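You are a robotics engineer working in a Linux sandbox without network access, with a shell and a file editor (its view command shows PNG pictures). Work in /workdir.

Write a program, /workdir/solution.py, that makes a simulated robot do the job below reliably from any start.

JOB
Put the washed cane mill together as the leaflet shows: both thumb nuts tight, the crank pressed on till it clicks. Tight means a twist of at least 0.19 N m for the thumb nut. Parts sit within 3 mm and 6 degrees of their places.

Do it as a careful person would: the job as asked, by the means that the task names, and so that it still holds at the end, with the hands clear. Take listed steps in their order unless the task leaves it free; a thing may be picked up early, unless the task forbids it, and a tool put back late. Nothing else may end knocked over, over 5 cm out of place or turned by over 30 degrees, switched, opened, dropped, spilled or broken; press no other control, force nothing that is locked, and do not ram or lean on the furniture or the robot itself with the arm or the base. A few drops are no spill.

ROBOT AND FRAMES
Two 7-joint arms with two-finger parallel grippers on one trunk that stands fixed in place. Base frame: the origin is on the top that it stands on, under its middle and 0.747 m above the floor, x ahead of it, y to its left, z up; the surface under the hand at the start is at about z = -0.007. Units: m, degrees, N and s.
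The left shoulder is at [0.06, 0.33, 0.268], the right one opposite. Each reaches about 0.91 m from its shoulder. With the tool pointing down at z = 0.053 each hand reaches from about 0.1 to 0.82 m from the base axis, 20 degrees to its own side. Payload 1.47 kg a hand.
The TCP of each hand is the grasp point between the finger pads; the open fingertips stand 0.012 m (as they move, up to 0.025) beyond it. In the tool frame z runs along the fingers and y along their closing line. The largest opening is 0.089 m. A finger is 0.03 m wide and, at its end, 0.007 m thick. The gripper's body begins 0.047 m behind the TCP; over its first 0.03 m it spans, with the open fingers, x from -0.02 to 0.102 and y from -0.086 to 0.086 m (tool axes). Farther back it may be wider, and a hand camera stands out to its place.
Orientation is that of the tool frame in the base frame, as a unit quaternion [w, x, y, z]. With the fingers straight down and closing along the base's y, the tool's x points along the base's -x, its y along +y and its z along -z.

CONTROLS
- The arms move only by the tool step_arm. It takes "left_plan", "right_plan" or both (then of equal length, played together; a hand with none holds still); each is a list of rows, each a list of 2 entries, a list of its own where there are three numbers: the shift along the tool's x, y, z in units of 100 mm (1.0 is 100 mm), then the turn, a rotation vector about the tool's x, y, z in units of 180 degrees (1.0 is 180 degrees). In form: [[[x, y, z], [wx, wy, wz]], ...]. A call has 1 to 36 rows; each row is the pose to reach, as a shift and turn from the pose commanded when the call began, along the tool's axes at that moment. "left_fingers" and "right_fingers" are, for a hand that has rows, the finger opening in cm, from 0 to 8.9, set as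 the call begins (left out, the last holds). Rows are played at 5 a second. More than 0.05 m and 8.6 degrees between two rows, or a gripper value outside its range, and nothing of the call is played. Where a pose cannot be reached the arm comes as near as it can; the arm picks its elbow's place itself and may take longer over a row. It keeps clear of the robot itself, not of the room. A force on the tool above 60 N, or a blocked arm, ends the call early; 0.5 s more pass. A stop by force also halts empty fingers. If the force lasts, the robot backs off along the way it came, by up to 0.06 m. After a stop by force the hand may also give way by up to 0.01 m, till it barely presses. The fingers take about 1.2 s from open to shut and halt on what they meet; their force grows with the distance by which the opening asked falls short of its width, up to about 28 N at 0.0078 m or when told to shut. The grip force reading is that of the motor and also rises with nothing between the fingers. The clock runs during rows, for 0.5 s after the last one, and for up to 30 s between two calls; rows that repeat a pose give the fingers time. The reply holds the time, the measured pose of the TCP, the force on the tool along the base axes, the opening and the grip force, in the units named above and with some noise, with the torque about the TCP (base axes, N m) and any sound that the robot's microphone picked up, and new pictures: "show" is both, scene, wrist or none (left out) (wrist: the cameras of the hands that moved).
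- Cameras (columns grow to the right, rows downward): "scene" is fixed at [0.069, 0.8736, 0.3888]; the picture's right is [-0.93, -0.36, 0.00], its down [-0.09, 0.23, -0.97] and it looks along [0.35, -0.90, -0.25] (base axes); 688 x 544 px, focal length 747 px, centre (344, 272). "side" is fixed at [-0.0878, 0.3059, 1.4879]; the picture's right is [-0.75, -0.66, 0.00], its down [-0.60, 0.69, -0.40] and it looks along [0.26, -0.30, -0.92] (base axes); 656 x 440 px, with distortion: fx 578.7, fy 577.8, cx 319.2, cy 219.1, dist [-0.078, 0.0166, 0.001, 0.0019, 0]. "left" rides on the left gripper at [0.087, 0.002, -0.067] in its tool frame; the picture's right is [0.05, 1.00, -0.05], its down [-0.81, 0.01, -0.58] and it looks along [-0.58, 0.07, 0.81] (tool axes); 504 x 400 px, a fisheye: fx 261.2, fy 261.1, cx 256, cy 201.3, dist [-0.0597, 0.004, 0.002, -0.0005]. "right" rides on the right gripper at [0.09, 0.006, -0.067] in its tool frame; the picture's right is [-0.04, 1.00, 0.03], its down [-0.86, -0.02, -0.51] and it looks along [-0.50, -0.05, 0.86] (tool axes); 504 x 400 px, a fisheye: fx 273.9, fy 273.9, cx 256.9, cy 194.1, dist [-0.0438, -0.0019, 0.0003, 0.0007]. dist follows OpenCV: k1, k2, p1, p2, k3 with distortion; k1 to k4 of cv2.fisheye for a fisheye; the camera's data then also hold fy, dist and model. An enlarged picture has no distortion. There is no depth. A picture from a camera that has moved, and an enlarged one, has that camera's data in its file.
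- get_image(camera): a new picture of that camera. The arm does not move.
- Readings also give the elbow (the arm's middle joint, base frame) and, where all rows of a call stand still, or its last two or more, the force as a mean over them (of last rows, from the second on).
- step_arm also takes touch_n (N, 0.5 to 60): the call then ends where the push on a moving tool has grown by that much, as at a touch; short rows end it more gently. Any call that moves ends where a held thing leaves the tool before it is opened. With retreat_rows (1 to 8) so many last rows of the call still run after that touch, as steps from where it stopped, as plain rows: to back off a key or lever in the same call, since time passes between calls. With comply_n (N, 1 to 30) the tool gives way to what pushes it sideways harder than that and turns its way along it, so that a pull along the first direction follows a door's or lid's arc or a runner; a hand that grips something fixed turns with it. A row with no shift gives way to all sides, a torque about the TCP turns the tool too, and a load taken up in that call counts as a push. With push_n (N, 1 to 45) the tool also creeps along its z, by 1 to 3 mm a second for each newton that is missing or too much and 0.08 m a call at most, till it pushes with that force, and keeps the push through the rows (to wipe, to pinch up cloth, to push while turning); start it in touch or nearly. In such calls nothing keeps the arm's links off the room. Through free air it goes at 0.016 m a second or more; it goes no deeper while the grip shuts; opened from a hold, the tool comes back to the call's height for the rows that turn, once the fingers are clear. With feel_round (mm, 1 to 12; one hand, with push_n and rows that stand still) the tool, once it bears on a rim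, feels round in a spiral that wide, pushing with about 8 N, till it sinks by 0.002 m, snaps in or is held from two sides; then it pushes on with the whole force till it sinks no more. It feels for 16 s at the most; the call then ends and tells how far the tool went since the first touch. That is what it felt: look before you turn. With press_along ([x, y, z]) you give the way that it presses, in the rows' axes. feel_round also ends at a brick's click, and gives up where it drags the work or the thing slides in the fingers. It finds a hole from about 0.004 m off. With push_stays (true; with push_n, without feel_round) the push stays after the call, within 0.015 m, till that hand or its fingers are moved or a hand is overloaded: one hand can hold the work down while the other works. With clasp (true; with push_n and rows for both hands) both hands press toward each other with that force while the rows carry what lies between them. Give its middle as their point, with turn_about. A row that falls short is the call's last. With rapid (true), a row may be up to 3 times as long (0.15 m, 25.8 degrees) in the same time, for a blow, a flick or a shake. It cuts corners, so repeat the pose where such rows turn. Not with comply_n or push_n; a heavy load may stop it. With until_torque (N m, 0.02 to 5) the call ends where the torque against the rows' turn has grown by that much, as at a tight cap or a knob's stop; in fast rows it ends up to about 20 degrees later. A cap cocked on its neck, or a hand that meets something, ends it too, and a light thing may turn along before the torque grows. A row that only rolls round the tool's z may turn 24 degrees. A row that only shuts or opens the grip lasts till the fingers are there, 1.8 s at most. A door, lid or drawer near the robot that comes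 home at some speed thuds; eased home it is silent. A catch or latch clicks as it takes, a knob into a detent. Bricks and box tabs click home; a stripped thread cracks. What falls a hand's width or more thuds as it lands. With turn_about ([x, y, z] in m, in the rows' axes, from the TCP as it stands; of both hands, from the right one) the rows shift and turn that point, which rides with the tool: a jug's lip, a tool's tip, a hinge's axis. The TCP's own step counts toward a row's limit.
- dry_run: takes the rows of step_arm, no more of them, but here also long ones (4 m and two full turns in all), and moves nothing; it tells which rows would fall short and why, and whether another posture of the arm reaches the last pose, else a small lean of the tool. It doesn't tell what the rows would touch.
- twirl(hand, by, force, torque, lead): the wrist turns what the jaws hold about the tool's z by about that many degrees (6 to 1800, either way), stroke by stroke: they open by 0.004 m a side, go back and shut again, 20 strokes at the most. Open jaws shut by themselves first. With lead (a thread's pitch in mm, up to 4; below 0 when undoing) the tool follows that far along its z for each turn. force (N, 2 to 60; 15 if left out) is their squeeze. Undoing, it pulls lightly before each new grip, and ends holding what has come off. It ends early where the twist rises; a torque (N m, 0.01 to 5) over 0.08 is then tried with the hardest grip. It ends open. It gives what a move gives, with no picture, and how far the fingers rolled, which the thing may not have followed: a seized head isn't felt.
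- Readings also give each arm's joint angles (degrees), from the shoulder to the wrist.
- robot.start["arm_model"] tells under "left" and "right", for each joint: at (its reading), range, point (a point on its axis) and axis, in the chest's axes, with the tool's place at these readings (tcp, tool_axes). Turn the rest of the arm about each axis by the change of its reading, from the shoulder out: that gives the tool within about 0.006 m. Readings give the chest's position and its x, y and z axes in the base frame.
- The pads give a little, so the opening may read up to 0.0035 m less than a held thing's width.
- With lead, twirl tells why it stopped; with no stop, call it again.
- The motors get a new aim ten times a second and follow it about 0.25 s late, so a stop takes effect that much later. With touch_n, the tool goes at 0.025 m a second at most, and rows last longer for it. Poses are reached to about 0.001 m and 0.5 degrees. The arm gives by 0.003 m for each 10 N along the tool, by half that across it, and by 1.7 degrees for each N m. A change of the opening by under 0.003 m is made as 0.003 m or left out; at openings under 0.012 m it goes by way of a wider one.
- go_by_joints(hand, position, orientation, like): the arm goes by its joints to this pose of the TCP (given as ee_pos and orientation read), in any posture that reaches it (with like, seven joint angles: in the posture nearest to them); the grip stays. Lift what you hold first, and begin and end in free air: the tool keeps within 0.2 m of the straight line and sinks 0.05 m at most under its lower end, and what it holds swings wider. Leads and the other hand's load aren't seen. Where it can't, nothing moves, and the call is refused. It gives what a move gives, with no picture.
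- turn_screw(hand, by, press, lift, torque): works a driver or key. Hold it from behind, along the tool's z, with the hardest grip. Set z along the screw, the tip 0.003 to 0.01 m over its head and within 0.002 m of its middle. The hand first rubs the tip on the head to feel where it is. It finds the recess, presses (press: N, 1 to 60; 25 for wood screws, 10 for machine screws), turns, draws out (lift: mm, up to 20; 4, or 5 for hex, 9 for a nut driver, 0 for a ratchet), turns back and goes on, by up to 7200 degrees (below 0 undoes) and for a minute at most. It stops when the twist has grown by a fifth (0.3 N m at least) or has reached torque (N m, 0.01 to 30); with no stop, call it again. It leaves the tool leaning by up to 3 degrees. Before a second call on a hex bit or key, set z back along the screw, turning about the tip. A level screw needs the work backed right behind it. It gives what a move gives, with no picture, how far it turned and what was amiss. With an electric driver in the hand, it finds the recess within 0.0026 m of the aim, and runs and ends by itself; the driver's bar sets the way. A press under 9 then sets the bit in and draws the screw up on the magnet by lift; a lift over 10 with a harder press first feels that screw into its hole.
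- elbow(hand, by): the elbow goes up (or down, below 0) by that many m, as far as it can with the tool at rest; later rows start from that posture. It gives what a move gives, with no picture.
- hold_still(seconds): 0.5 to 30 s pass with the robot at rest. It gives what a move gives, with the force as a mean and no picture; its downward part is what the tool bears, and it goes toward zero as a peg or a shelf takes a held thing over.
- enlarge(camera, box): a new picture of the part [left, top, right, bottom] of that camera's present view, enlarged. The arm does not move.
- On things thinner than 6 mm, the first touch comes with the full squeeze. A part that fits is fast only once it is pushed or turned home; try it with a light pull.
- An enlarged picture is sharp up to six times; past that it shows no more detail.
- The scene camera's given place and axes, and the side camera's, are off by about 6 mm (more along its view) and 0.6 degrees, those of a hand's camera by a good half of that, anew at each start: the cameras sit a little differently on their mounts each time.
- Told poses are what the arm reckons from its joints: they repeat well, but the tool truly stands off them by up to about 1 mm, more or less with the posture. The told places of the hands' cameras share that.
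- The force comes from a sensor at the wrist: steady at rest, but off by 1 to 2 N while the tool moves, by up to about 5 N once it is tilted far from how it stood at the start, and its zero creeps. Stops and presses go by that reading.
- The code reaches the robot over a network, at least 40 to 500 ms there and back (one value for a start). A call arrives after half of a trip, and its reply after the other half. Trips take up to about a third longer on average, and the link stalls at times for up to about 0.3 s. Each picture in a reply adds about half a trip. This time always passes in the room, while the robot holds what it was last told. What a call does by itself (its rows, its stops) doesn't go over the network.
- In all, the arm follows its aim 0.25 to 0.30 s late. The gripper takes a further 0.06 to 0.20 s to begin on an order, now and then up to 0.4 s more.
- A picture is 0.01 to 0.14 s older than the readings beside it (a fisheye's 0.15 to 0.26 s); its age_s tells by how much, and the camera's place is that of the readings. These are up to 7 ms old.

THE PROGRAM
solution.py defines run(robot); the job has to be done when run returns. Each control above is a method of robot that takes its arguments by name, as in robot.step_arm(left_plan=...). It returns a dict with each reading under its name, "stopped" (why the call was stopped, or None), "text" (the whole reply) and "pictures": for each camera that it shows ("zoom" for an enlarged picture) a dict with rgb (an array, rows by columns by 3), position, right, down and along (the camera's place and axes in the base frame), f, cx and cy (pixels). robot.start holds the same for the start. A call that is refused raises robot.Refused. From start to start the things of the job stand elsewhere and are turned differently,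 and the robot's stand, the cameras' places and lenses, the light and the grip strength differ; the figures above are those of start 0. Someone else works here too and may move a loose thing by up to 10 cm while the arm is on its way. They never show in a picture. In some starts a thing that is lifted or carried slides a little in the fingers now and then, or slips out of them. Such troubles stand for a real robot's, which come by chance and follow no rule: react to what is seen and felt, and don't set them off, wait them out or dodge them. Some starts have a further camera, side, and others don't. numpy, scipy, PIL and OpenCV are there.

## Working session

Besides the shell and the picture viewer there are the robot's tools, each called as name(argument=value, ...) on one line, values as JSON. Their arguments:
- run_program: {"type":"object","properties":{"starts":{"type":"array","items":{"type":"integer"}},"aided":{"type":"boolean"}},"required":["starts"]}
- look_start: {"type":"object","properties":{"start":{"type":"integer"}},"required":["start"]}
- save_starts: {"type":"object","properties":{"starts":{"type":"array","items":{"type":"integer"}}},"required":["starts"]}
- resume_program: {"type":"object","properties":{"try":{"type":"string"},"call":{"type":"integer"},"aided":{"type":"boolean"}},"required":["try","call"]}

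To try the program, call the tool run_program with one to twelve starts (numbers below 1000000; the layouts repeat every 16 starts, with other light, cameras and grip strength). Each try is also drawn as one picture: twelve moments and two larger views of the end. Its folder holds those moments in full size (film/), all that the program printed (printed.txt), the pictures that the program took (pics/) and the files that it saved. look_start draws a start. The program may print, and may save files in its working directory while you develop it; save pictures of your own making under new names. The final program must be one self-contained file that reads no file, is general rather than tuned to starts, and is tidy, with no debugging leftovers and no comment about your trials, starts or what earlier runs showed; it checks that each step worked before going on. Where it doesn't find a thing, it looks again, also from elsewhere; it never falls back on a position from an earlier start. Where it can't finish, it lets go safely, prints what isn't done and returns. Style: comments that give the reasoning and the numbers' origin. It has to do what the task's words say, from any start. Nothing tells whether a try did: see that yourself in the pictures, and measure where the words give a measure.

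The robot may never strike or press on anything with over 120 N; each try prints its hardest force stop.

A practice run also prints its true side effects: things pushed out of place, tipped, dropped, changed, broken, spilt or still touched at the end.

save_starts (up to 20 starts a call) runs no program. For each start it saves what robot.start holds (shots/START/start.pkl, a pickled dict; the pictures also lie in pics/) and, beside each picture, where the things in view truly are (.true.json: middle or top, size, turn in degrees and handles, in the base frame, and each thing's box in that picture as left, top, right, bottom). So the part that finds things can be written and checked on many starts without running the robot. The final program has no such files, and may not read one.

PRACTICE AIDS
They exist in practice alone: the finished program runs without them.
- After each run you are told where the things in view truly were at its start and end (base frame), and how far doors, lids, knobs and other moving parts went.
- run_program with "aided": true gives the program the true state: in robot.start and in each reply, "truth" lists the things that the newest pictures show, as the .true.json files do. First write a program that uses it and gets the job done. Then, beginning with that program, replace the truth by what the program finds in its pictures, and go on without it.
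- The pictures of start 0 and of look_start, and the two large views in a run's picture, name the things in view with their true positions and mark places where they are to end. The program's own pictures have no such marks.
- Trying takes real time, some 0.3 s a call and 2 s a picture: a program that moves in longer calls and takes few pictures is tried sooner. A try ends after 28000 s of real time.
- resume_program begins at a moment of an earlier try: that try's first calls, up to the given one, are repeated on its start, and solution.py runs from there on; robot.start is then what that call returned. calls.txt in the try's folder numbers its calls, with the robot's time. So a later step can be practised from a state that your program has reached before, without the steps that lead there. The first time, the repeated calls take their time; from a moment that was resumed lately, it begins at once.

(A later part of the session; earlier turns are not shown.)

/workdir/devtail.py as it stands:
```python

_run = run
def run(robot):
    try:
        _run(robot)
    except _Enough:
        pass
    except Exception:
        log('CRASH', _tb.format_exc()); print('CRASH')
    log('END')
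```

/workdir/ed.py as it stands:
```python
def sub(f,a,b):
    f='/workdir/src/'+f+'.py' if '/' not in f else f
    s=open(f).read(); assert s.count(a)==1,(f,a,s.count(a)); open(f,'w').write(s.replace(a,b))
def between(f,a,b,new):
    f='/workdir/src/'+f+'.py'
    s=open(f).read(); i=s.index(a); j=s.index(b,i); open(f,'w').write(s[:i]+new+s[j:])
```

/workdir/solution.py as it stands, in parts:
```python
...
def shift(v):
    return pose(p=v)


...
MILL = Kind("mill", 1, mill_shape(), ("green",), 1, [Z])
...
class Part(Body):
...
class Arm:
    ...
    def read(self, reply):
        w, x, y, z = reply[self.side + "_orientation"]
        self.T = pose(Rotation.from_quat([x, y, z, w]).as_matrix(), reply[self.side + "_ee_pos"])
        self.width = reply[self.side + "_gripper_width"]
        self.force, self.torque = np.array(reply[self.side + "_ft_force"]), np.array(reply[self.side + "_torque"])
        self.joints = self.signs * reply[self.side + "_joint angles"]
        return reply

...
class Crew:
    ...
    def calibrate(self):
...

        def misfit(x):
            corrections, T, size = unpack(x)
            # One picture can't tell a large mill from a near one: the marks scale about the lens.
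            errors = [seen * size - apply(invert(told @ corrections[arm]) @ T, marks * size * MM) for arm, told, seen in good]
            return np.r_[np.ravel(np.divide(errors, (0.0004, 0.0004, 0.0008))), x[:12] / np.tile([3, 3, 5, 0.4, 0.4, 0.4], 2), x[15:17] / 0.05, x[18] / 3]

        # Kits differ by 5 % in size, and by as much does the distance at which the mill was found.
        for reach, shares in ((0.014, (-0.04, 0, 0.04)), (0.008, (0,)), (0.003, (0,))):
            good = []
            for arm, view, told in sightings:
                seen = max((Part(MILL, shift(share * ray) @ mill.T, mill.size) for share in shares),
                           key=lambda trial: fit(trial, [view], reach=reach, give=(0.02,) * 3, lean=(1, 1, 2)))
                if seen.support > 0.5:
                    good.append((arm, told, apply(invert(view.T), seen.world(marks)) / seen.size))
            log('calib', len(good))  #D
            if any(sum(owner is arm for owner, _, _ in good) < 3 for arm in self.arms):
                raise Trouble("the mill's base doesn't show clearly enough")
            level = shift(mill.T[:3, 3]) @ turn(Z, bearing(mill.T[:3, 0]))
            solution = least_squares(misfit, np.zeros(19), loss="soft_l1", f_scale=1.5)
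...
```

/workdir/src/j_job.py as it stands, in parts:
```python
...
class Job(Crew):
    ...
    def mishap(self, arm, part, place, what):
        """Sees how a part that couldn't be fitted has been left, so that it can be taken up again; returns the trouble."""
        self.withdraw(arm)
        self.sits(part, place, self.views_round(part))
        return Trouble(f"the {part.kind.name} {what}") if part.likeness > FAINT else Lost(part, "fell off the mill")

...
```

```bash
cd /workdir; export OPENBLAS_NUM_THREADS=1; python3 - <<'EOF'
from ed import *
sub('i_crew','(0.014, (-0.04, 0, 0.04))','(0.014, (-0.06, -0.03, 0, 0.03, 0.06))')
sub('i_crew','Part(MILL, shift(share * ray) @ mill.T, mill.size) for','Part(MILL, shift(share * ray) @ mill.T, (1 - share) * mill.size) for')
EOF
cat build.sh; ./build.sh dev; python3 -c "import ast;ast.parse(open('solution.py').read())"; sed -n '/^\[1778s/,$p' runs/040_start48/log.txt | cut -c1-170 | head -20; grep -B14 "can't be put" runs/040_start48/log.txt | cut -c1-170
```

```text
#!/bin/bash
# build.sh dev ["python lines"]  |  build.sh final
cd /workdir
if [ "$1" = final ]; then cat src/*.py | grep -v '#D$' > solution.py
else (cat src/*.py devhooks.py; echo "$2"; cat devtail.py) > solution.py; fi
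python3 -c "import solution" && wc -l solution.py
2281 solution.py
[1778s c869 cpu113] home [-0.39 -0.11 -0.31] [0.14 0.2  0.1 ]
[1778s c870 cpu113] hold 0.85 240 [0.29 0.01 1.16] [-0.6   5.29 -0.5 ]
[1778s c870 cpu113] TROUBLE the crank can't be put there as it is held
[1781s c873 cpu113] hold 0.87 239 [-0.02  0.06  0.02] [-0.15  0.23 -0.1 ]
[1781s c874 cpu113] TROUBLE the crank slipped out of the fingers
[1790s c875 cpu113] home [-0.5   0.2  -0.18] [ 0.12 -0.13  0.14]
[1801s c887 cpu113] found crank 0.82 [541.26 -82.5    3.03] tilt 89.55
[1813s c896 cpu113] locate crank 0.83 949 [-0.21  0.18 -0.51] tilt 89.87 z -1.46
[1813s c896 cpu116] == carry crank clicked onto the long axle | crank [541.05 -82.31   2.53] right cost 14.3 w 18.9 lean 29.91 60.11 [ 0.41 -0.2  -0.01]
[1822s c900 cpu116] locate crank 0.84 317 [-0.44 -0.19  0.36] tilt 89.86 z -1.45
[1831s c901 cpu116] home [ 0.22 -0.26 -0.24] [-0.04 -0.15 -0.12]
[1831s c902 cpu116] locate crank 0.79 314 [ 0.63 -1.13  0.29] tilt 90.51 z -0.84
[1832s c903 cpu116] home [ 0.17 -0.56 -0.09] [ 0.2  -0.2  -0.02]
[1836s c905 cpu116] closed 19.7 for 19.47 [-0.9 -0.4  1.2]
[1841s c906 cpu116] home [ 0.07 -0.06  0.23] [-0.19  0.23 -0.05]
[1841s c907 cpu116] hold 0.77 209 [ 0.88 -0.29  2.19] [ 0.57  3.23 -0.79]
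[1846s c910 cpu117] hold 0.68 208 [ 0.67 -0.11 -0.14] [-0.33  1.24  0.14]
[1859s c915 cpu117] hold 0.71 210 [ 0.03 -0.05  0.08] [0.14 0.05 0.06]
[1860s c916 cpu117] home [ 0.41 -0.65 -0.1 ] [-0.26  0.05  0.29]
[1863s c917 cpu117] down [-0.2  -0.89 -1.64] [-1.4 -0.8  1.8]
[1713s c840 cpu109] hold 0.71 108 [-0.34 -0.26  0.12] [ 0.34 -0.28  0.38]
[1726s c845 cpu109] hold 0.69 106 [-0.47 -0.05  0.52] [ 0.33 -0.13  0.22]
[1727s c846 cpu109] home [ 0.01 -0.36 -0.83] [ 0.18 -0.14 -0.11]
[1730s c847 cpu109] down [ 0.43 -0.33 -1.37] [-0.1  0.1  0.9]
[1736s c849 cpu109] home [-0.29 -0.56  0.12] [ 0.29 -0.14 -0.1 ]
[1748s c858 cpu109] locate crank 0.87 943 [ 1.16  0.06 -1.34] tilt 89.57 z -1.47
[1748s c858 cpu112] == carry crank clicked onto the long axle | crank [ 541.58 -100.27    2.65] right cost 14.4 w 18.9 lean 44.6 45.18 [ 0.13 -0.04 -0.01]
[1760s c863 cpu112] locate crank 0.85 223 [-0.63 -0.54  0.07] tilt 89.14 z -2.25
[1768s c864 cpu112] home [-0.99  0.15 -0.03] [ 0.   -0.1   0.09]
[1768s c865 cpu112] locate crank 0.87 283 [1.16 0.04 0.1 ] tilt 88.41 z -1.99
[1770s c866 cpu112] home [-0.19  0.29  0.77] [ 0.06  0.06 -0.02]
[1774s c868 cpu112] closed 19.7 for 19.47 [-1.1 -0.6  1.3]
[1778s c869 cpu113] home [-0.39 -0.11 -0.31] [0.14 0.2  0.1 ]
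[1778s c870 cpu113] hold 0.85 240 [0.29 0.01 1.16] [-0.6   5.29 -0.5 ]
[1778s c870 cpu113] TROUBLE the crank can't be put there as it is held
```

run_program(starts=[45,46,49,51,53,54,55,56,57,58,61,62], aided=true)

```text
start 45: the program ran to its end; ended at 2076 s after 866 calls; force stops 0; side effects: none; picture: runs/041_start45/film.png
truly, at the start (base frame, m): short-axle roller middle [0.624, 0.317, 0.053], turned 160.0 degrees; long-axle roller middle [0.164, 0.494, 0.064], turned 104.0 degrees; short-axle roller middle [0.361, 0.594, 0.053], turned 118.0 degrees; flanged bush middle [0.097, 0.164, 0.007], turned 55.0 degrees; flanged bush middle [0.271, 0.265, 0.009], turned 123.0 degrees; flanged bush middle [0.469, 0.157, 0.007], turned 52.0 degrees; flanged bush middle [0.329, 0.336, 0.012], turned -93.0 degrees; flanged bush middle [0.57, 0.513, 0.007], turned -10.0 degrees; flanged bush middle [0.242, 0.199, 0.007], turned 130.0 degrees; mill top plate middle [0.259, -0.222, 0.018], turned -115.0 degrees; feed plate middle [0.433, -0.26, 0.037], turned -105.0 degrees; juice chute middle [0.167, -0.172, 0.006], turned -171.0 degrees; tasting cup middle [0.444, -0.419, 0.012], turned -90.0 degrees; juice strainer middle [0.323, -0.364, 0.009], turned -165.0 degrees; thumb nut middle [0.229, -0.004, 0.005], turned -33.0 degrees; thumb nut middle [0.353, -0.073, 0.005], turned 20.0 degrees
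truly, at the end (base frame, m): short-axle roller middle [0.373, 0.144, 0.092], turned 133.0 degrees; long-axle roller middle [0.367, 0.092, 0.103], turned 21.0 degrees; short-axle roller middle [0.361, 0.039, 0.092], turned 30.0 degrees; flanged bush middle [0.373, 0.143, 0.135], turned 103.0 degrees; flanged bush middle [0.36, 0.039, 0.135], turned 112.0 degrees; flanged bush middle [0.373, 0.143, 0.042], turned 107.0 degrees; flanged bush middle [0.361, 0.039, 0.042], turned -161.0 degrees; flanged bush middle [0.367, 0.092, 0.042], turned -45.0 degrees; flanged bush middle [0.367, 0.092, 0.135], turned -170.0 degrees; mill top plate middle [0.366, 0.091, 0.131], turned 83.0 degrees; feed plate middle [0.327, 0.122, 0.065], turned 83.0 degrees; juice chute middle [0.295, 0.044, 0.04], turned -97.0 degrees; tasting cup middle [0.261, 0.048, 0.016], turned 71.0 degrees; juice strainer middle [0.262, 0.047, 0.03], turned 59.0 degrees; thumb nut middle [0.379, 0.194, 0.144], turned 37.0 degrees; thumb nut middle [0.355, -0.012, 0.144], turned -107.0 degrees

start 46: the program ran to its end; ended at 1835 s after 865 calls; force stops 0; side effects: none; picture: runs/041_start46/film.png
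truly, at the start (base frame, m): short-axle roller middle [0.562, -0.005, 0.058], turned -143.0 degrees; long-axle roller middle [0.429, 0.414, 0.07], turned -45.0 degrees; short-axle roller middle [0.462, 0.205, 0.058], turned -88.0 degrees; flanged bush middle [0.141, 0.149, 0.009], turned -129.0 degrees; flanged bush middle [0.275, -0.053, 0.009], turned -139.0 degrees; flanged bush middle [0.213, 0.054, 0.009], turned -6.0 degrees; flanged bush middle [0.16, 0.311, 0.013], turned -80.0 degrees; flanged bush middle [0.42, -0.281, 0.015], turned -178.0 degrees; flanged bush middle [0.196, 0.174, 0.009], turned -8.0 degrees; mill top plate middle [0.316, -0.353, 0.021], turned -84.0 degrees; feed plate middle [0.476, -0.395, 0.042], turned -83.0 degrees; juice chute middle [0.415, -0.347, 0.015], turned -46.0 degrees; tasting cup middle [0.131, -0.189, 0.015], turned -70.0 degrees; juice strainer middle [0.417, -0.566, 0.009], turned -11.0 degrees; thumb nut middle [0.23, 0.244, 0.013], turned 76.0 degrees; thumb nut middle [0.453, -0.128, 0.008], turned 42.0 degrees
truly, at the end (base frame, m): short-axle roller middle [0.34, 0.004, 0.099], turned -125.0 degrees; long-axle roller middle [0.347, -0.051, 0.111], turned -105.0 degrees; short-axle roller middle [0.353, -0.106, 0.099], turned -125.0 degrees; flanged bush middle [0.339, 0.004, 0.144], turned -138.0 degrees; flanged bush middle [0.353, -0.106, 0.046], turned -27.0 degrees; flanged bush middle [0.339, 0.004, 0.046], turned -13.0 degrees; flanged bush middle [0.353, -0.106, 0.144], turned -54.0 degrees; flanged bush middle [0.346, -0.051, 0.046], turned 159.0 degrees; flanged bush middle [0.347, -0.051, 0.144], turned -42.0 degrees; mill top plate middle [0.346, -0.051, 0.14], turned 97.0 degrees; feed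 plate middle [0.298, -0.03, 0.071], turned 97.0 degrees; juice chute middle [0.286, -0.117, 0.044], turned -83.0 degrees; tasting cup middle [0.25, -0.122, 0.019], turned 16.0 degrees; juice strainer middle [0.251, -0.123, 0.034], turned 89.0 degrees; thumb nut middle [0.36, -0.159, 0.154], turned -166.0 degrees; thumb nut middle [0.333, 0.057, 0.154], turned 172.0 degrees

start 49: the program ran to its end; ended at 1705 s after 788 calls; force stops 0; side effects: none; picture: runs/041_start49/film.png
truly, at the start (base frame, m): short-axle roller middle [0.089, 0.13, 0.053], turned 12.0 degrees; long-axle roller middle [0.219, 0.014, 0.075], turned -109.0 degrees; short-axle roller middle [0.289, 0.553, 0.053], turned -75.0 degrees; flanged bush middle [0.191, 0.316, 0.006], turned 132.0 degrees; flanged bush middle [0.547, 0.375, 0.006], turned 175.0 degrees; flanged bush middle [0.42, 0.178, 0.006], turned -106.0 degrees; flanged bush middle [0.244, 0.308, 0.006], turned -1.0 degrees; flanged bush middle [0.547, 0.487, 0.006], turned -101.0 degrees; flanged bush middle [0.513, 0.005, 0.006], turned -169.0 degrees; mill top plate middle [0.236, -0.216, 0.017], turned -100.0 degrees; feed plate middle [0.368, -0.256, 0.037], turned -91.0 degrees; juice chute middle [0.32, -0.145, 0.011], turned -81.0 degrees; tasting cup middle [0.105, -0.15, 0.012], turned -45.0 degrees; juice strainer middle [0.434, -0.3, 0.01], turned 173.0 degrees; thumb nut middle [0.229, 0.18, 0.004], turned 131.0 degrees; thumb nut middle [0.3, -0.39, 0.004], turned 163.0 degrees
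truly, at the end (base frame, m): short-axle roller middle [0.334, 0.032, 0.092], turned 28.0 degrees; long-axle roller middle [0.34, 0.085, 0.104], turned -78.0 degrees; short-axle roller middle [0.345, 0.139, 0.092], turned -151.0 degrees; flanged bush middle [0.334, 0.032, 0.136], turned 114.0 degrees; flanged bush middle [0.34, 0.085, 0.042], turned 153.0 degrees; flanged bush middle [0.34, 0.085, 0.136], turned -65.0 degrees; flanged bush middle [0.345, 0.139, 0.136], turned -27.0 degrees; flanged bush middle [0.334, 0.032, 0.042], turned 150.0 degrees; flanged bush middle [0.345, 0.139, 0.042], turned -143.0 degrees; mill top plate middle [0.339, 0.086, 0.132], turned -96.0 degrees; feed plate middle [0.299, 0.116, 0.065], turned 84.0 degrees; juice chute middle [0.268, 0.036, 0.04], turned -96.0 degrees; tasting cup middle [0.233, 0.04, 0.016], turned 27.0 degrees; juice strainer middle [0.233, 0.04, 0.03], turned -116.0 degrees; thumb nut middle [0.35, 0.19, 0.145], turned -39.0 degrees; thumb nut middle [0.329, -0.019, 0.145], turned 90.0 degrees

start 51: the program ran to its end; ended at 3020 s after 1677 calls; force stops 0; side effects: none; picture: runs/041_start51/film.png
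truly, at the start (base frame, m): short-axle roller middle [0.547, 0.215, 0.052], turned -10.0 degrees; long-axle roller middle [0.239, 0.037, 0.067], turned 90.0 degrees; short-axle roller middle [0.447, 0.437, 0.052], turned -29.0 degrees; flanged bush middle [0.164, 0.49, 0.005], turned -30.0 degrees; flanged bush middle [0.525, 0.328, 0.005], turned -123.0 degrees; flanged bush middle [0.266, 0.11, 0.005], turned 33.0 degrees; flanged bush middle [0.359, 0.564, 0.005], turned 12.0 degrees; flanged bush middle [0.24, 0.221, 0.005], turned -148.0 degrees; flanged bush middle [0.169, 0.411, 0.005], turned 164.0 degrees; mill top plate middle [0.286, -0.186, 0.016], turned -85.0 degrees; feed plate middle [0.421, -0.27, 0.036], turned -92.0 degrees; juice chute middle [0.449, 0.039, 0.005], turned -139.0 degrees; tasting cup middle [0.531, 0.111, 0.011], turned 140.0 degrees; juice strainer middle [0.356, -0.295, 0.01], turned -104.0 degrees; thumb nut middle [0.108, -0.148, 0.003], turned 172.0 degrees; thumb nut middle [0.484, -0.146, 0.003], turned -8.0 degrees
truly, at the end (base frame, m): short-axle roller middle [0.342, 0.152, 0.091], turned -35.0 degrees; long-axle roller middle [0.341, 0.099, 0.103], turned 120.0 degrees; short-axle roller middle [0.338, 0.044, 0.091], turned -86.0 degrees; flanged bush middle [0.342, 0.152, 0.135], turned -65.0 degrees; flanged bush middle [0.342, 0.151, 0.041], turned 110.0 degrees; flanged bush middle [0.341, 0.099, 0.135], turned 163.0 degrees; flanged bush middle [0.341, 0.098, 0.041], turned -47.0 degrees; flanged bush middle [0.338, 0.044, 0.041], turned -47.0 degrees; flanged bush middle [0.339, 0.044, 0.135], turned 120.0 degrees; mill top plate middle [0.34, 0.098, 0.132], turned -92.0 degrees; feed plate middle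 [0.298, 0.126, 0.064], turned 88.0 degrees; juice chute middle [0.271, 0.044, 0.039], turned -92.0 degrees; tasting cup middle [0.236, 0.046, 0.014], turned 33.0 degrees; juice strainer middle [0.236, 0.046, 0.029], turned 47.0 degrees; thumb nut middle [0.336, -0.008, 0.145], turned 31.0 degrees; thumb nut middle [0.344, 0.203, 0.145], turned -4.0 degrees
Stopped: no crank is to be seen

start 53: the program ran to its end; ended at 2202 s after 978 calls; force stops 0; side effects: none; picture: runs/041_start53/film.png
truly, at the start (base frame, m): short-axle roller middle [0.487, -0.039, 0.049], turned 24.0 degrees; long-axle roller middle [0.111, 0.202, 0.062], turned 25.0 degrees; short-axle roller middle [0.461, 0.068, 0.049], turned 90.0 degrees; flanged bush middle [0.578, 0.008, 0.0], turned 73.0 degrees; flanged bush middle [0.35, 0.18, 0.006], turned -63.0 degrees; flanged bush middle [0.509, 0.291, 0.004], turned 72.0 degrees; flanged bush middle [0.535, 0.365, 0.0], turned -76.0 degrees; flanged bush middle [0.448, 0.368, 0.0], turned -162.0 degrees; flanged bush middle [0.185, 0.008, 0.0], turned 96.0 degrees; mill top plate middle [0.242, -0.338, 0.012], turned -96.0 degrees; feed plate middle [0.361, -0.427, 0.033], turned -100.0 degrees; juice chute middle [0.362, -0.614, 0.0], turned 154.0 degrees; tasting cup middle [0.108, -0.114, 0.006], turned 51.0 degrees; juice strainer middle [0.2, -0.536, 0.0], turned -62.0 degrees; thumb nut middle [0.046, -0.184, -0.002], turned 147.0 degrees; thumb nut middle [0.322, -0.379, 0.004], turned 153.0 degrees
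truly, at the end (base frame, m): short-axle roller middle [0.33, -0.114, 0.091], turned 51.0 degrees; long-axle roller middle [0.339, -0.06, 0.104], turned 45.0 degrees; short-axle roller middle [0.348, -0.004, 0.091], turned 76.0 degrees; flanged bush middle [0.339, -0.06, 0.137], turned 108.0 degrees; flanged bush middle [0.348, -0.004, 0.038], turned -75.0 degrees; flanged bush middle [0.329, -0.114, 0.137], turned -145.0 degrees; flanged bush middle [0.339, -0.06, 0.038], turned -70.0 degrees; flanged bush middle [0.348, -0.004, 0.137], turned 98.0 degrees; flanged bush middle [0.33, -0.115, 0.038], turned 99.0 degrees; mill top plate middle [0.339, -0.059, 0.133], turned -100.0 degrees; feed plate middle [0.298, -0.024, 0.063], turned 80.0 degrees; juice chute middle [0.26, -0.107, 0.036], turned -100.0 degrees; tasting cup middle [0.223, -0.101, 0.01], turned -135.0 degrees; juice strainer middle [0.223, -0.1, 0.026], turned 108.0 degrees; thumb nut middle [0.32, -0.169, 0.147], turned -48.0 degrees; thumb nut middle [0.357, 0.05, 0.147], turned 65.0 degrees

start 54: the program ran to its end; ended at 2029 s after 873 calls; force stops 0; side effects: none; picture: runs/041_start54/film.png
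truly, at the start (base frame, m): short-axle roller middle [0.301, 0.418, 0.06], turned 80.0 degrees; long-axle roller middle [0.293, 0.258, 0.072], turned -170.0 degrees; short-axle roller middle [0.076, 0.104, 0.055], turned 95.0 degrees; flanged bush middle [0.234, 0.252, 0.014], turned 8.0 degrees; flanged bush middle [0.15, 0.105, 0.008], turned -55.0 degrees; flanged bush middle [0.536, 0.346, 0.008], turned -35.0 degrees; flanged bush middle [0.301, 0.534, 0.008], turned 88.0 degrees; flanged bush middle [0.224, 0.108, 0.008], turned 114.0 degrees; flanged bush middle [0.52, 0.152, 0.008], turned 64.0 degrees; mill top plate middle [0.235, -0.268, 0.019], turned -91.0 degrees; feed plate middle [0.384, -0.291, 0.039], turned -87.0 degrees; juice chute middle [0.418, -0.494, 0.007], turned 74.0 degrees; tasting cup middle [0.376, -0.005, 0.014], turned 112.0 degrees; juice strainer middle [0.302, -0.51, 0.007], turned 176.0 degrees; thumb nut middle [0.426, -0.104, 0.006], turned -57.0 degrees; thumb nut middle [0.15, -0.15, 0.006], turned 125.0 degrees
truly, at the end (base frame, m): short-axle roller middle [0.305, 0.1, 0.094], turned 23.0 degrees; long-axle roller middle [0.303, 0.045, 0.106], turned 163.0 degrees; short-axle roller middle [0.3, -0.008, 0.094], turned 128.0 degrees; flanged bush middle [0.3, -0.008, 0.138], turned 49.0 degrees; flanged bush middle [0.303, 0.045, 0.138], turned 0.0 degrees; flanged bush middle [0.302, 0.046, 0.044], turned -54.0 degrees; flanged bush middle [0.3, -0.008, 0.044], turned -35.0 degrees; flanged bush middle [0.305, 0.099, 0.138], turned 38.0 degrees; flanged bush middle [0.305, 0.1, 0.044], turned 91.0 degrees; mill top plate middle [0.302, 0.045, 0.134], turned -93.0 degrees; feed plate middle [0.26, 0.074, 0.067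], turned 88.0 degrees; juice chute middle [0.234, -0.008, 0.042], turned -92.0 degrees; tasting cup middle [0.199, -0.007, 0.017], turned 3.0 degrees; juice strainer middle [0.199, -0.006, 0.032], turned -6.0 degrees; thumb nut middle [0.307, 0.151, 0.147], turned -48.0 degrees; thumb nut middle [0.298, -0.06, 0.147], turned 55.0 degrees

start 55: the program ran to its end; ended at 2082 s after 1064 calls; force stops 0; side effects: none; picture: runs/041_start55/film.png
truly, at the start (base frame, m): short-axle roller middle [0.427, 0.397, 0.054], turned 168.0 degrees; long-axle roller middle [0.196, 0.067, 0.065], turned 28.0 degrees; short-axle roller middle [0.081, 0.449, 0.054], turned 19.0 degrees; flanged bush middle [0.107, 0.202, 0.008], turned -47.0 degrees; flanged bush middle [0.483, 0.215, 0.008], turned -132.0 degrees; flanged bush middle [0.353, 0.094, 0.008], turned -144.0 degrees; flanged bush middle [0.5, 0.12, 0.008], turned 164.0 degrees; flanged bush middle [0.207, 0.14, 0.008], turned 4.0 degrees; flanged bush middle [0.289, 0.235, 0.013], turned 102.0 degrees; mill top plate middle [0.193, -0.287, 0.019], turned -99.0 degrees; feed plate middle [0.311, -0.358, 0.038], turned -97.0 degrees; juice chute middle [0.268, -0.31, 0.013], turned 69.0 degrees; tasting cup middle [0.315, -0.23, 0.019], turned 161.0 degrees; juice strainer middle [0.38, -0.38, 0.01], turned -150.0 degrees; thumb nut middle [0.174, -0.126, 0.006], turned 65.0 degrees; thumb nut middle [0.117, 0.021, 0.006], turned -19.0 degrees
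truly, at the end (base frame, m): short-axle roller middle [0.276, -0.051, 0.093], turned 172.0 degrees; long-axle roller middle [0.282, 0.002, 0.104], turned 34.0 degrees; short-axle roller middle [0.288, 0.054, 0.093], turned -85.0 degrees; flanged bush middle [0.288, 0.054, 0.136], turned -21.0 degrees; flanged bush middle [0.282, 0.002, 0.043], turned -152.0 degrees; flanged bush middle [0.276, -0.051, 0.136], turned 18.0 degrees; flanged bush middle [0.288, 0.054, 0.043], turned 128.0 degrees; flanged bush middle [0.282, 0.002, 0.136], turned 39.0 degrees; flanged bush middle [0.276, -0.051, 0.043], turned 141.0 degrees; mill top plate middle [0.282, 0.002, 0.132], turned -96.0 degrees; feed plate middle [0.242, 0.032, 0.066], turned 84.0 degrees; juice chute middle [0.211, -0.046, 0.041], turned -96.0 degrees; tasting cup middle [0.177, -0.043, 0.017], turned 92.0 degrees; juice strainer middle [0.177, -0.042, 0.031], turned -44.0 degrees; thumb nut middle [0.271, -0.102, 0.145], turned 136.0 degrees; thumb nut middle [0.294, 0.105, 0.145], turned 85.0 degrees

start 56: the program ran to its end; ended at 1693 s after 763 calls; force stops 0; side effects: none; picture: runs/041_start56/film.png
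truly, at the start (base frame, m): short-axle roller middle [0.483, 0.014, 0.055], turned 46.0 degrees; long-axle roller middle [0.16, -0.072, 0.068], turned -90.0 degrees; short-axle roller middle [0.493, 0.315, 0.055], turned 85.0 degrees; flanged bush middle [0.279, 0.421, 0.007], turned -149.0 degrees; flanged bush middle [0.26, 0.115, 0.013], turned -95.0 degrees; flanged bush middle [0.527, -0.108, 0.007], turned -129.0 degrees; flanged bush middle [0.094, 0.115, 0.007], turned -69.0 degrees; flanged bush middle [0.235, -0.005, 0.007], turned -173.0 degrees; flanged bush middle [0.27, 0.338, 0.013], turned -136.0 degrees; mill top plate middle [0.282, -0.389, 0.019], turned -102.0 degrees; feed plate middle [0.414, -0.408, 0.039], turned -75.0 degrees; juice chute middle [0.506, -0.208, 0.007], turned 130.0 degrees; tasting cup middle [0.169, -0.352, 0.013], turned 49.0 degrees; juice strainer middle [0.365, -0.442, 0.012], turned -7.0 degrees; thumb nut middle [0.462, -0.105, 0.005], turned -41.0 degrees; thumb nut middle [0.419, -0.563, 0.005], turned 93.0 degrees
truly, at the end (base frame, m): short-axle roller middle [0.343, -0.119, 0.096], turned 45.0 degrees; long-axle roller middle [0.341, -0.064, 0.109], turned -130.0 degrees; short-axle roller middle [0.339, -0.007, 0.096], turned 45.0 degrees; flanged bush middle [0.339, -0.008, 0.142], turned 152.0 degrees; flanged bush middle [0.343, -0.119, 0.044], turned -120.0 degrees; flanged bush middle [0.341, -0.064, 0.044], turned -129.0 degrees; flanged bush middle [0.342, -0.064, 0.142], turned -72.0 degrees; flanged bush middle [0.339, -0.008, 0.044], turned -157.0 degrees; flanged bush middle [0.343, -0.119, 0.142], turned 165.0 degrees; mill top plate middle [0.341, -0.063, 0.138], turned 92.0 degrees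; feed plate middle [0.294, -0.037, 0.069], turned 92.0 degrees; juice chute middle [0.274, -0.124, 0.042], turned -88.0 degrees; tasting cup middle [0.237, -0.125, 0.017], turned 180.0 degrees; juice strainer middle [0.237, -0.125, 0.032], turned 68.0 degrees; thumb nut middle [0.336, 0.046, 0.152], turned -3.0 degrees; thumb nut middle [0.344, -0.172, 0.152], turned 177.0 degrees

start 57: the program ran to its end; ended at 1701 s after 794 calls; force stops 0; side effects: none; picture: runs/041_start57/film.png
truly, at the start (base frame, m): short-axle roller middle [0.278, 0.458, 0.032], turned 86.0 degrees; long-axle roller middle [0.514, 0.17, 0.068], turned 180.0 degrees; short-axle roller middle [0.296, 0.278, 0.056], turned -93.0 degrees; flanged bush middle [0.203, 0.192, 0.009], turned 8.0 degrees; flanged bush middle [0.115, 0.448, 0.009], turned -73.0 degrees; flanged bush middle [0.218, 0.129, 0.009], turned -96.0 degrees; flanged bush middle [0.231, 0.538, 0.009], turned 170.0 degrees; flanged bush middle [0.366, 0.614, 0.009], turned 173.0 degrees; flanged bush middle [0.194, 0.259, 0.009], turned -7.0 degrees; mill top plate middle [0.251, -0.187, 0.02], turned -93.0 degrees; feed plate middle [0.39, -0.238, 0.04], turned -77.0 degrees; juice chute middle [0.453, -0.251, 0.011], turned -45.0 degrees; tasting cup middle [0.342, -0.426, 0.015], turned 84.0 degrees; juice strainer middle [0.34, -0.138, 0.014], turned 45.0 degrees; thumb nut middle [0.466, -0.392, 0.007], turned -70.0 degrees; thumb nut middle [0.423, 0.001, 0.007], turned -143.0 degrees
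truly, at the end (base frame, m): short-axle roller middle [0.329, 0.062, 0.096], turned 73.0 degrees; long-axle roller middle [0.331, 0.116, 0.108], turned 168.0 degrees; short-axle roller middle [0.333, 0.17, 0.096], turned -107.0 degrees; flanged bush middle [0.331, 0.116, 0.14], turned 15.0 degrees; flanged bush middle [0.329, 0.063, 0.14], turned -152.0 degrees; flanged bush middle [0.333, 0.17, 0.045], turned -111.0 degrees; flanged bush middle [0.329, 0.062, 0.045], turned 64.0 degrees; flanged bush middle [0.331, 0.116, 0.045], turned 110.0 degrees; flanged bush middle [0.332, 0.171, 0.14], turned 37.0 degrees; mill top plate middle [0.33, 0.116, 0.136], turned -91.0 degrees; feed plate middle [0.288, 0.144, 0.069], turned 89.0 degrees; juice chute middle [0.263, 0.061, 0.043], turned -91.0 degrees; tasting cup middle [0.228, 0.062, 0.019], turned -110.0 degrees; juice strainer middle [0.228, 0.063, 0.033], turned 162.0 degrees; thumb nut middle [0.328, 0.01, 0.15], turned -113.0 degrees; thumb nut middle [0.334, 0.223, 0.15], turned 113.0 degrees

start 58: the program ran to its end; ended at 2109 s after 1036 calls; force stops 0; side effects: none; picture: runs/041_start58/film.png
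truly, at the start (base frame, m): short-axle roller middle [0.465, 0.324, 0.047], turned -111.0 degrees; long-axle roller middle [0.223, 0.259, 0.065], turned 136.0 degrees; short-axle roller middle [0.101, 0.148, 0.047], turned 81.0 degrees; flanged bush middle [0.381, 0.251, 0.0], turned -45.0 degrees; flanged bush middle [0.129, 0.001, 0.0], turned -26.0 degrees; flanged bush middle [0.129, 0.07, 0.0], turned 102.0 degrees; flanged bush middle [0.405, 0.172, 0.0], turned -117.0 degrees; flanged bush middle [0.492, 0.127, 0.0], turned -33.0 degrees; flanged bush middle [0.184, 0.332, 0.006], turned 98.0 degrees; mill top plate middle [0.335, -0.289, 0.011], turned -75.0 degrees; feed plate middle [0.478, -0.309, 0.031], turned -82.0 degrees; juice chute middle [0.428, -0.479, 0.0], turned -134.0 degrees; tasting cup middle [0.521, -0.202, 0.009], turned -66.0 degrees; juice strainer middle [0.184, -0.12, 0.0], turned 38.0 degrees; thumb nut middle [0.423, -0.049, -0.002], turned 134.0 degrees; thumb nut middle [0.438, 0.066, -0.002], turned 123.0 degrees
truly, at the end (base frame, m): short-axle roller middle [0.302, 0.074, 0.087], turned -122.0 degrees; long-axle roller middle [0.316, 0.02, 0.099], turned 113.0 degrees; short-axle roller middle [0.33, -0.031, 0.087], turned 83.0 degrees; flanged bush middle [0.302, 0.074, 0.036], turned -46.0 degrees; flanged bush middle [0.317, 0.02, 0.131], turned 32.0 degrees; flanged bush middle [0.33, -0.031, 0.036], turned 131.0 degrees; flanged bush middle [0.33, -0.031, 0.131], turned -45.0 degrees; flanged bush middle [0.316, 0.021, 0.036], turned -31.0 degrees; flanged bush middle [0.302, 0.074, 0.131], turned 72.0 degrees; mill top plate middle [0.316, 0.021, 0.128], turned 105.0 degrees; feed plate middle [0.267, 0.036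, 0.06], turned 105.0 degrees; juice chute middle [0.266, -0.051, 0.034], turned -75.0 degrees; tasting cup middle [0.232, -0.06, 0.01], turned 39.0 degrees; juice strainer middle [0.232, -0.061, 0.024], turned -5.0 degrees; thumb nut middle [0.344, -0.082, 0.141], turned 52.0 degrees; thumb nut middle [0.289, 0.124, 0.141], turned 17.0 degrees

start 61: the program ran to its end; ended at 2320 s after 1008 calls; force stops 0; side effects: none; picture: runs/041_start61/film.png
truly, at the start (base frame, m): short-axle roller middle [0.624, 0.317, 0.053], turned 160.0 degrees; long-axle roller middle [0.164, 0.494, 0.064], turned 104.0 degrees; short-axle roller middle [0.361, 0.594, 0.053], turned 118.0 degrees; flanged bush middle [0.097, 0.164, 0.007], turned 55.0 degrees; flanged bush middle [0.269, 0.265, 0.009], turned 128.0 degrees; flanged bush middle [0.469, 0.157, 0.007], turned 52.0 degrees; flanged bush middle [0.329, 0.336, 0.012], turned -93.0 degrees; flanged bush middle [0.57, 0.513, 0.007], turned -10.0 degrees; flanged bush middle [0.242, 0.199, 0.007], turned 130.0 degrees; mill top plate middle [0.259, -0.222, 0.018], turned -115.0 degrees; feed plate middle [0.433, -0.26, 0.037], turned -105.0 degrees; juice chute middle [0.168, -0.179, 0.006], turned -171.0 degrees; tasting cup middle [0.444, -0.419, 0.012], turned -90.0 degrees; juice strainer middle [0.323, -0.364, 0.009], turned -165.0 degrees; thumb nut middle [0.229, -0.004, 0.005], turned -33.0 degrees; thumb nut middle [0.354, -0.075, 0.007], turned 25.0 degrees
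truly, at the end (base frame, m): short-axle roller middle [0.373, 0.143, 0.092], turned 133.0 degrees; long-axle roller middle [0.367, 0.091, 0.103], turned 21.0 degrees; short-axle roller middle [0.361, 0.038, 0.092], turned 30.0 degrees; flanged bush middle [0.373, 0.143, 0.135], turned 101.0 degrees; flanged bush middle [0.36, 0.039, 0.135], turned 114.0 degrees; flanged bush middle [0.373, 0.143, 0.042], turned -31.0 degrees; flanged bush middle [0.367, 0.091, 0.135], turned 20.0 degrees; flanged bush middle [0.367, 0.092, 0.042], turned -61.0 degrees; flanged bush middle [0.361, 0.038, 0.042], turned -159.0 degrees; mill top plate middle [0.366, 0.091, 0.131], turned 83.0 degrees; feed plate middle [0.327, 0.122, 0.065], turned 83.0 degrees; juice chute middle [0.295, 0.043, 0.04], turned -97.0 degrees; tasting cup middle [0.261, 0.048, 0.016], turned 70.0 degrees; juice strainer middle [0.262, 0.048, 0.03], turned 55.0 degrees; thumb nut middle [0.379, 0.194, 0.144], turned 33.0 degrees; thumb nut middle [0.355, -0.012, 0.144], turned 30.0 degrees

start 62: the program ran to its end; ended at 1929 s after 871 calls; force stops 0; side effects: none; picture: runs/041_start62/film.png
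truly, at the start (base frame, m): short-axle roller middle [0.562, -0.005, 0.058], turned -143.0 degrees; long-axle roller middle [0.429, 0.414, 0.07], turned -45.0 degrees; short-axle roller middle [0.462, 0.205, 0.058], turned -88.0 degrees; flanged bush middle [0.141, 0.149, 0.009], turned -129.0 degrees; flanged bush middle [0.275, -0.053, 0.009], turned -139.0 degrees; flanged bush middle [0.213, 0.054, 0.009], turned -6.0 degrees; flanged bush middle [0.169, 0.312, 0.011], turned -61.0 degrees; flanged bush middle [0.42, -0.281, 0.015], turned -178.0 degrees; flanged bush middle [0.195, 0.174, 0.009], turned -8.0 degrees; mill top plate middle [0.316, -0.353, 0.021], turned -84.0 degrees; feed plate middle [0.476, -0.395, 0.042], turned -83.0 degrees; juice chute middle [0.415, -0.347, 0.015], turned -46.0 degrees; tasting cup middle [0.131, -0.189, 0.015], turned -70.0 degrees; juice strainer middle [0.417, -0.566, 0.009], turned -11.0 degrees; thumb nut middle [0.23, 0.244, 0.013], turned 76.0 degrees; thumb nut middle [0.453, -0.128, 0.008], turned 42.0 degrees
truly, at the end (base frame, m): short-axle roller middle [0.339, 0.004, 0.099], turned -125.0 degrees; long-axle roller middle [0.347, -0.052, 0.111], turned -105.0 degrees; short-axle roller middle [0.354, -0.107, 0.099], turned -125.0 degrees; flanged bush middle [0.339, 0.004, 0.144], turned -143.0 degrees; flanged bush middle [0.354, -0.107, 0.046], turned -27.0 degrees; flanged bush middle [0.34, 0.004, 0.047], turned -11.0 degrees; flanged bush middle [0.354, -0.107, 0.144], turned 37.0 degrees; flanged bush middle [0.347, -0.052, 0.046], turned 159.0 degrees; flanged bush middle [0.347, -0.052, 0.144], turned -38.0 degrees; mill top plate middle [0.346, -0.052, 0.14], turned 97.0 degrees; feed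 plate middle [0.298, -0.03, 0.071], turned 97.0 degrees; juice chute middle [0.286, -0.118, 0.044], turned -83.0 degrees; tasting cup middle [0.25, -0.121, 0.019], turned 29.0 degrees; juice strainer middle [0.25, -0.122, 0.034], turned 87.0 degrees; thumb nut middle [0.36, -0.159, 0.154], turned -159.0 degrees; thumb nut middle [0.333, 0.057, 0.154], turned 169.0 degrees
```

```bash
cd /workdir; for s in 45 46 49 51 53 54 55 56 57 58 61 62; do echo "== $s: $(grep -c '== carry' runs/041_start$s/log.txt) carries"; grep TROUBLE runs/041_start$s/log.txt | cut -c1-110 | head -14; done; grep -n "crank" runs/041_start51/log.txt | cut -c1-200 | head -30
```

```text
== 45: 20 carries
== 46: 21 carries
[988s c594 cpu127] TROUBLE the arm fell short of its aim
== 49: 19 carries
[591s c341 cpu186] TROUBLE the feed plate looks different from near by
[714s c412 cpu192] TROUBLE the strainer lies otherwise than it seemed
== 51: 29 carries
[208s c141 cpu47] TROUBLE the bush isn't where it was seen
[1746s c794 cpu103] TROUBLE the crank didn't click
[1824s c839 cpu104] TROUBLE the crank didn't click
[1899s c883 cpu106] TROUBLE the crank didn't click
[1974s c926 cpu107] TROUBLE the crank didn't click
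[2049s c971 cpu108] TROUBLE the crank didn't click
[2123s c1014 cpu109] TROUBLE the crank didn't click
[2198s c1057 cpu111] TROUBLE the crank didn't click
[2273s c1101 cpu112] TROUBLE the crank didn't click
[2348s c1145 cpu113] TROUBLE the crank didn't click
[2422s c1188 cpu114] TROUBLE the crank didn't click
[2435s c1197 cpu115] TROUBLE the crank slipped out of the fingers
== 53: 23 carries
[332s c207 cpu53] TROUBLE the short-axle roller isn't where it was seen
[336s c211 cpu53] TROUBLE the crank isn't where it was seen
[354s c218 cpu53] TROUBLE the bush hung lower in the fingers than it seemed
== 54: 21 carries
[754s c392 cpu80] TROUBLE the cup slipped out of the fingers
== 55: 25 carries
[446s c294 cpu64] TROUBLE the short-axle roller slipped out of the fingers
[620s c393 cpu79] TROUBLE the short-axle roller slipped out of the fingers
[878s c550 cpu90] TROUBLE the chute slipped out of the fingers
[1028s c639 cpu103] TROUBLE the top plate slipped out of the fingers
== 56: 18 carries
[589s c345 cpu62] TROUBLE the feed plate looks different from near by
== 57: 19 carries
== 58: 26 carries
[244s c172 cpu53] TROUBLE the bush isn't where it was seen
[279s c197 cpu59] TROUBLE the bush slipped out of the fingers
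[544s c354 cpu76] TROUBLE the short-axle roller slipped out of the fingers
[657s c415 cpu81] TROUBLE the feed plate slipped out of the fingers
[689s c436 cpu90] TROUBLE the feed plate looks different from near by
== 61: 22 carries
[485s c285 cpu123] TROUBLE the bush isn't where it was seen
== 62: 21 carries
[578s c344 cpu74] TROUBLE the feed plate looks different from near by
[1054s c589 cpu100] TROUBLE the arm fell short of its aim
[1158s c635 cpu111] TROUBLE the bush isn't where it was seen
19:[161s c133 cpu41] found crank 0.81 [156.03 -35.6    5.11] tilt 89.82
267:[874s c499 cpu84] review crank 0.95 was 0.81 [-0.14  2.13 -0.52]
449:[1594s c724 cpu98] locate crank 0.89 932 [0.72 0.26 0.72] tilt 89.58 z -2.01
450:[1594s c724 cpu101] == carry crank clicked onto the long axle | crank [156.04 -35.77   5.09] left cost 15.52 w 18.9 lean 29.64 60.11 [ 0.46  0.08 -0.  ]
451:[1604s c728 cpu101] locate crank 0.93 316 [ 0.17 -1.74 -0.03] tilt 90.16 z -2.16
453:[1613s c730 cpu101] locate crank 0.94 314 [0.13 0.43 0.72] tilt 90.11 z -0.95
463:[1653s c746 cpu102] == carry crank clicked onto the long axle | crank [500.62  39.84  22.39] left cost 5.96 w 15.1 lean 10.26 14.99 final
464:[1660s c750 cpu102] locate crank 0.81 242 [ 0.14  0.59 -0.24] tilt 3.8 z -0.74
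466:[1667s c752 cpu103] locate crank 0.77 227 [-0.12 -0.14 -0.36] tilt 4.24 z -0.84
491:[1746s c794 cpu103] sits crank 0.71 605 [ 0.35 -1.86  0.1 ] 0.68
492:[1746s c794 cpu103] TROUBLE the crank didn't click
493:[1746s c794 cpu104] == carry crank clicked onto the long axle | crank [338.51  46.21 184.22] right cost 5.23 w 15.1 lean 0.55 0.05 final
494:[1752s c798 cpu104] locate crank 0.68 251 [-0.42 -0.51 -0.34] tilt 0.57 z 158.94
495:[1752s c799 cpu104] locate crank 0.66 251 [ 0.03 -0.06  0.04] tilt 0.52 z 158.94
520:[1824s c839 cpu104] sits crank 0.72 605 [ 0.72  0.08 -0.05] 0.63
521:[1824s c839 cpu104] TROUBLE the crank didn't click
522:[1824s c839 cpu105] == carry crank clicked onto the long axle | crank [338.91  48.21 184.47] right cost 5.23 w 15.1 lean 0.51 0.05 final
523:[1830s c843 cpu105] locate crank 0.69 251 [-0.18 -0.19 -0.41] tilt 0.43 z 159.01
524:[1830s c844 cpu105] locate crank 0.68 251 [ 0.05 -0.07  0.03] tilt 0.44 z 159.06
549:[1899s c883 cpu106] sits crank 0.74 604 [ 0.89  0.3  -0.38] 0.6
550:[1899s c883 cpu106] TROUBLE the crank didn't click
551:[1899s c883 cpu106] == carry crank clicked onto the long axle | crank [339.29  48.4  184.11] right cost 5.23 w 15.1 lean 0.5 0.05 final
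552:[1906s c887 cpu106] locate crank 0.75 250 [-0.09 -0.2   0.04] tilt 0.62 z 159.07
553:[1906s c888 cpu106] locate crank 0.76 251 [0.01 0.01 0.06] tilt 0.69 z 159.16
578:[1974s c926 cpu107] sits crank 0.74 603 [ 1.39  0.72 -0.05] 0.83
579:[1974s c926 cpu107] TROUBLE the crank didn't click
580:[1974s c926 cpu107] == carry crank clicked onto the long axle | crank [338.94  48.95 184.41] right cost 5.22 w 15.1 lean 0.48 0.05 final
581:[1980s c930 cpu108] locate crank 0.67 249 [-0.23 -0.41 -0.23] tilt 0.19 z 159.0
582:[1980s c931 cpu108] locate crank 0.68 251 [-0.03  0.06 -0.01] tilt 0.24 z 159.02
607:[2049s c971 cpu108] sits crank 0.72 602 [ 0.9   0.48 -0.69] 0.88
```

```bash
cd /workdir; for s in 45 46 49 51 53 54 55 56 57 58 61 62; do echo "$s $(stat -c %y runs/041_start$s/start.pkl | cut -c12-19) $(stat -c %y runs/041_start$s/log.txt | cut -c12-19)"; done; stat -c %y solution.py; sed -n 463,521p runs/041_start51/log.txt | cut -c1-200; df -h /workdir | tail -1
```

```text
45 22:20:32 22:49:06
46 22:17:32 22:44:08
49 22:20:52 22:44:29
51 22:15:30 23:11:56
53 22:17:54 22:48:42
54 22:17:54 22:46:49
55 22:16:40 22:47:53
56 22:16:44 22:42:13
57 22:17:03 22:41:39
58 22:17:22 22:48:59
61 22:21:44 22:52:03
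62 22:15:46 22:45:22
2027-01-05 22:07:55.862494744 +0000
[1653s c746 cpu102] == carry crank clicked onto the long axle | crank [500.62  39.84  22.39] left cost 5.96 w 15.1 lean 10.26 14.99 final
[1660s c750 cpu102] locate crank 0.81 242 [ 0.14  0.59 -0.24] tilt 3.8 z -0.74
[1667s c751 cpu102] home [-0.45 -0.63 -0.06] [ 0.37 -0.19 -0.12]
[1667s c752 cpu103] locate crank 0.77 227 [-0.12 -0.14 -0.36] tilt 4.24 z -0.84
[1669s c753 cpu103] home [ 0.23  0.12 -0.01] [-0.04 -0.15 -0.16]
[1674s c755 cpu103] closed 15.2 for 15.04 [ 0.5 -0.1  0. ]
[1679s c756 cpu103] home [ 0.13  0.52 -0.  ] [-0.22  0.3  -0.2 ]
[1679s c757 cpu103] hold 0.84 93 [-0.03  0.02  0.3 ] [ 0.25 -0.12  1.06]
[1682s c760 cpu103] hold 0.81 93 [-0.1   0.12  0.18] [-0.22 -0.02 -0.01]
[1683s c761 cpu103] home [-0.42 -0.17 -0.12] [0.1  0.33 0.06]
[1686s c762 cpu103] home [-0.02 -0.07  0.31] [-0.15 -0.25 -0.03]
[1686s c763 cpu103] hold 0.78 93 [-0.02  0.22  0.08] [-0.31  0.   -0.13]
[1686s c764 cpu103] host 1.0 26 [0.74 0.03 0.13]
[1687s c765 cpu103] home [-0.13 -0.26 -0.67] [0.01 0.08 0.02]
[1687s c765 cpu103] try (0, 0)
[1692s c766 cpu103] in -6.43 [ 0.53 -0.21 -0.06]
[1692s c767 cpu103] hold 0.76 92 [ 0.06  0.17 -0.04] [-0.13  0.07 -0.08]
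[1695s c769 cpu103] home [-0.69  0.5  -0.43] [0.01 0.06 0.01]
[1699s c771 cpu103] home [ 0.54 -0.44  0.22] [-0.08  0.08  0.03]
[1703s c772 cpu103] press 20 [ 1.34 -0.54  1.72]  [0.  0.2 1.3]
[1705s c774 cpu103] home [-0.16 -0.04 -0.08] [-0.08  0.24  0.03]
[1710s c775 cpu103] press 32 [0.44 0.06 1.82]  [-0.4  0.1  1.7]
[1711s c777 cpu103] home [-0.16  0.56 -0.48] [-0.16  0.33 -0.3 ]
[1717s c778 cpu103] press 44 [ 0.44 -0.04  1.92]  [0.4 0.2 1.6]
[1718s c780 cpu103] home [-1.36  0.66 -0.48] [-0.33 -0.16  0.19]
[1725s c782 cpu103] press 53 [ 0.14 -0.04  1.72]  [0.3 0.3 1.3]
[1728s c784 cpu103] home [-0.7  -0.3  -0.63] [-0. -0.  0.]
[1740s c790 cpu103] via 2 8.0
[1746s c794 cpu103] sits crank 0.71 605 [ 0.35 -1.86  0.1 ] 0.68
[1746s c794 cpu103] TROUBLE the crank didn't click
[1746s c794 cpu104] == carry crank clicked onto the long axle | crank [338.51  46.21 184.22] right cost 5.23 w 15.1 lean 0.55 0.05 final
[1752s c798 cpu104] locate crank 0.68 251 [-0.42 -0.51 -0.34] tilt 0.57 z 158.94
[1752s c799 cpu104] locate crank 0.66 251 [ 0.03 -0.06  0.04] tilt 0.52 z 158.94
[1754s c800 cpu104] home [-0.    0.42  0.23] [-0.24  0.09  0.14]
[1759s c802 cpu104] closed 14.9 for 15.04 [-0.6 -0.9  0.6]
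[1761s c803 cpu104] home [0.1  0.12 0.73] [-0.08  0.08  0.06]
[1761s c804 cpu104] hold 0.88 101 [-0.47 -0.03 -0.16] [ 0.27  0.25 -0.04]
[1764s c807 cpu104] hold 0.9 102 [ 0.06  0.   -0.08] [ 0.11  0.01 -0.02]
[1765s c808 cpu104] home [ 0.32  0.79 -0.13] [-0.06 -0.22  0.07]
[1768s c809 cpu104] home [-0.18  0.09  0.22] [-0.06 -0.22  0.07]
[1768s c810 cpu104] hold 0.9 102 [ 0.11 -0.04 -0.09] [-0.06  0.12  0.01]
[1768s c811 cpu104] host 0.88 69 [-0.18 -0.    0.29]
[1770s c812 cpu104] home [-0.17  0.42  0.26] [-0.12  0.21 -0.15]
[1770s c812 cpu104] try (0, 0)
[1774s c813 cpu104] in -7.49 [0.61 0.28 0.3 ]
[1774s c814 cpu104] hold 0.9 101 [ 0.13  0.   -0.13] [-0.14  0.1  -0.02]
[1778s c816 cpu104] home [ 0.07 -0.28  0.4 ] [-0.09  0.16 -0.11]
[1781s c818 cpu104] home [ 0.22  0.56 -0.17] [ 0.    0.16 -0.08]
[1786s c819 cpu104] press 20 [0.82 2.76 1.53]  [-0.8 -0.9  1.6]
[1788s c821 cpu104] home [ 0.02 -0.04 -0.67] [ 0.16 -0.   -0.  ]
[1794s c822 cpu104] press 32 [0.72 1.76 1.23]  [-0.9 -1.2  1.8]
[1795s c824 cpu104] home [-0.38 -1.24 -0.67] [-0.48  0.17 -0.  ]
[1802s c826 cpu104] press 44 [0.22 0.16 1.43]  [-1.1 -0.7  1.7]
[1804s c828 cpu104] home [-0.58 -1.64 -0.47] [0.01 0.49 0.08]
[1812s c830 cpu104] press 53 [0.32 0.26 1.23]  [-0.6 -0.8  1.5]
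[1814s c832 cpu104] home [-0.9  -1.5  -0.39] [ 0.  0. -0.]
[1820s c835 cpu104] via 2 8.0
[1824s c839 cpu104] sits crank 0.72 605 [ 0.72  0.08 -0.05] 0.63
[1824s c839 cpu104] TROUBLE the crank didn't click
/dev/vda        252G   16G   67G  19% /
```

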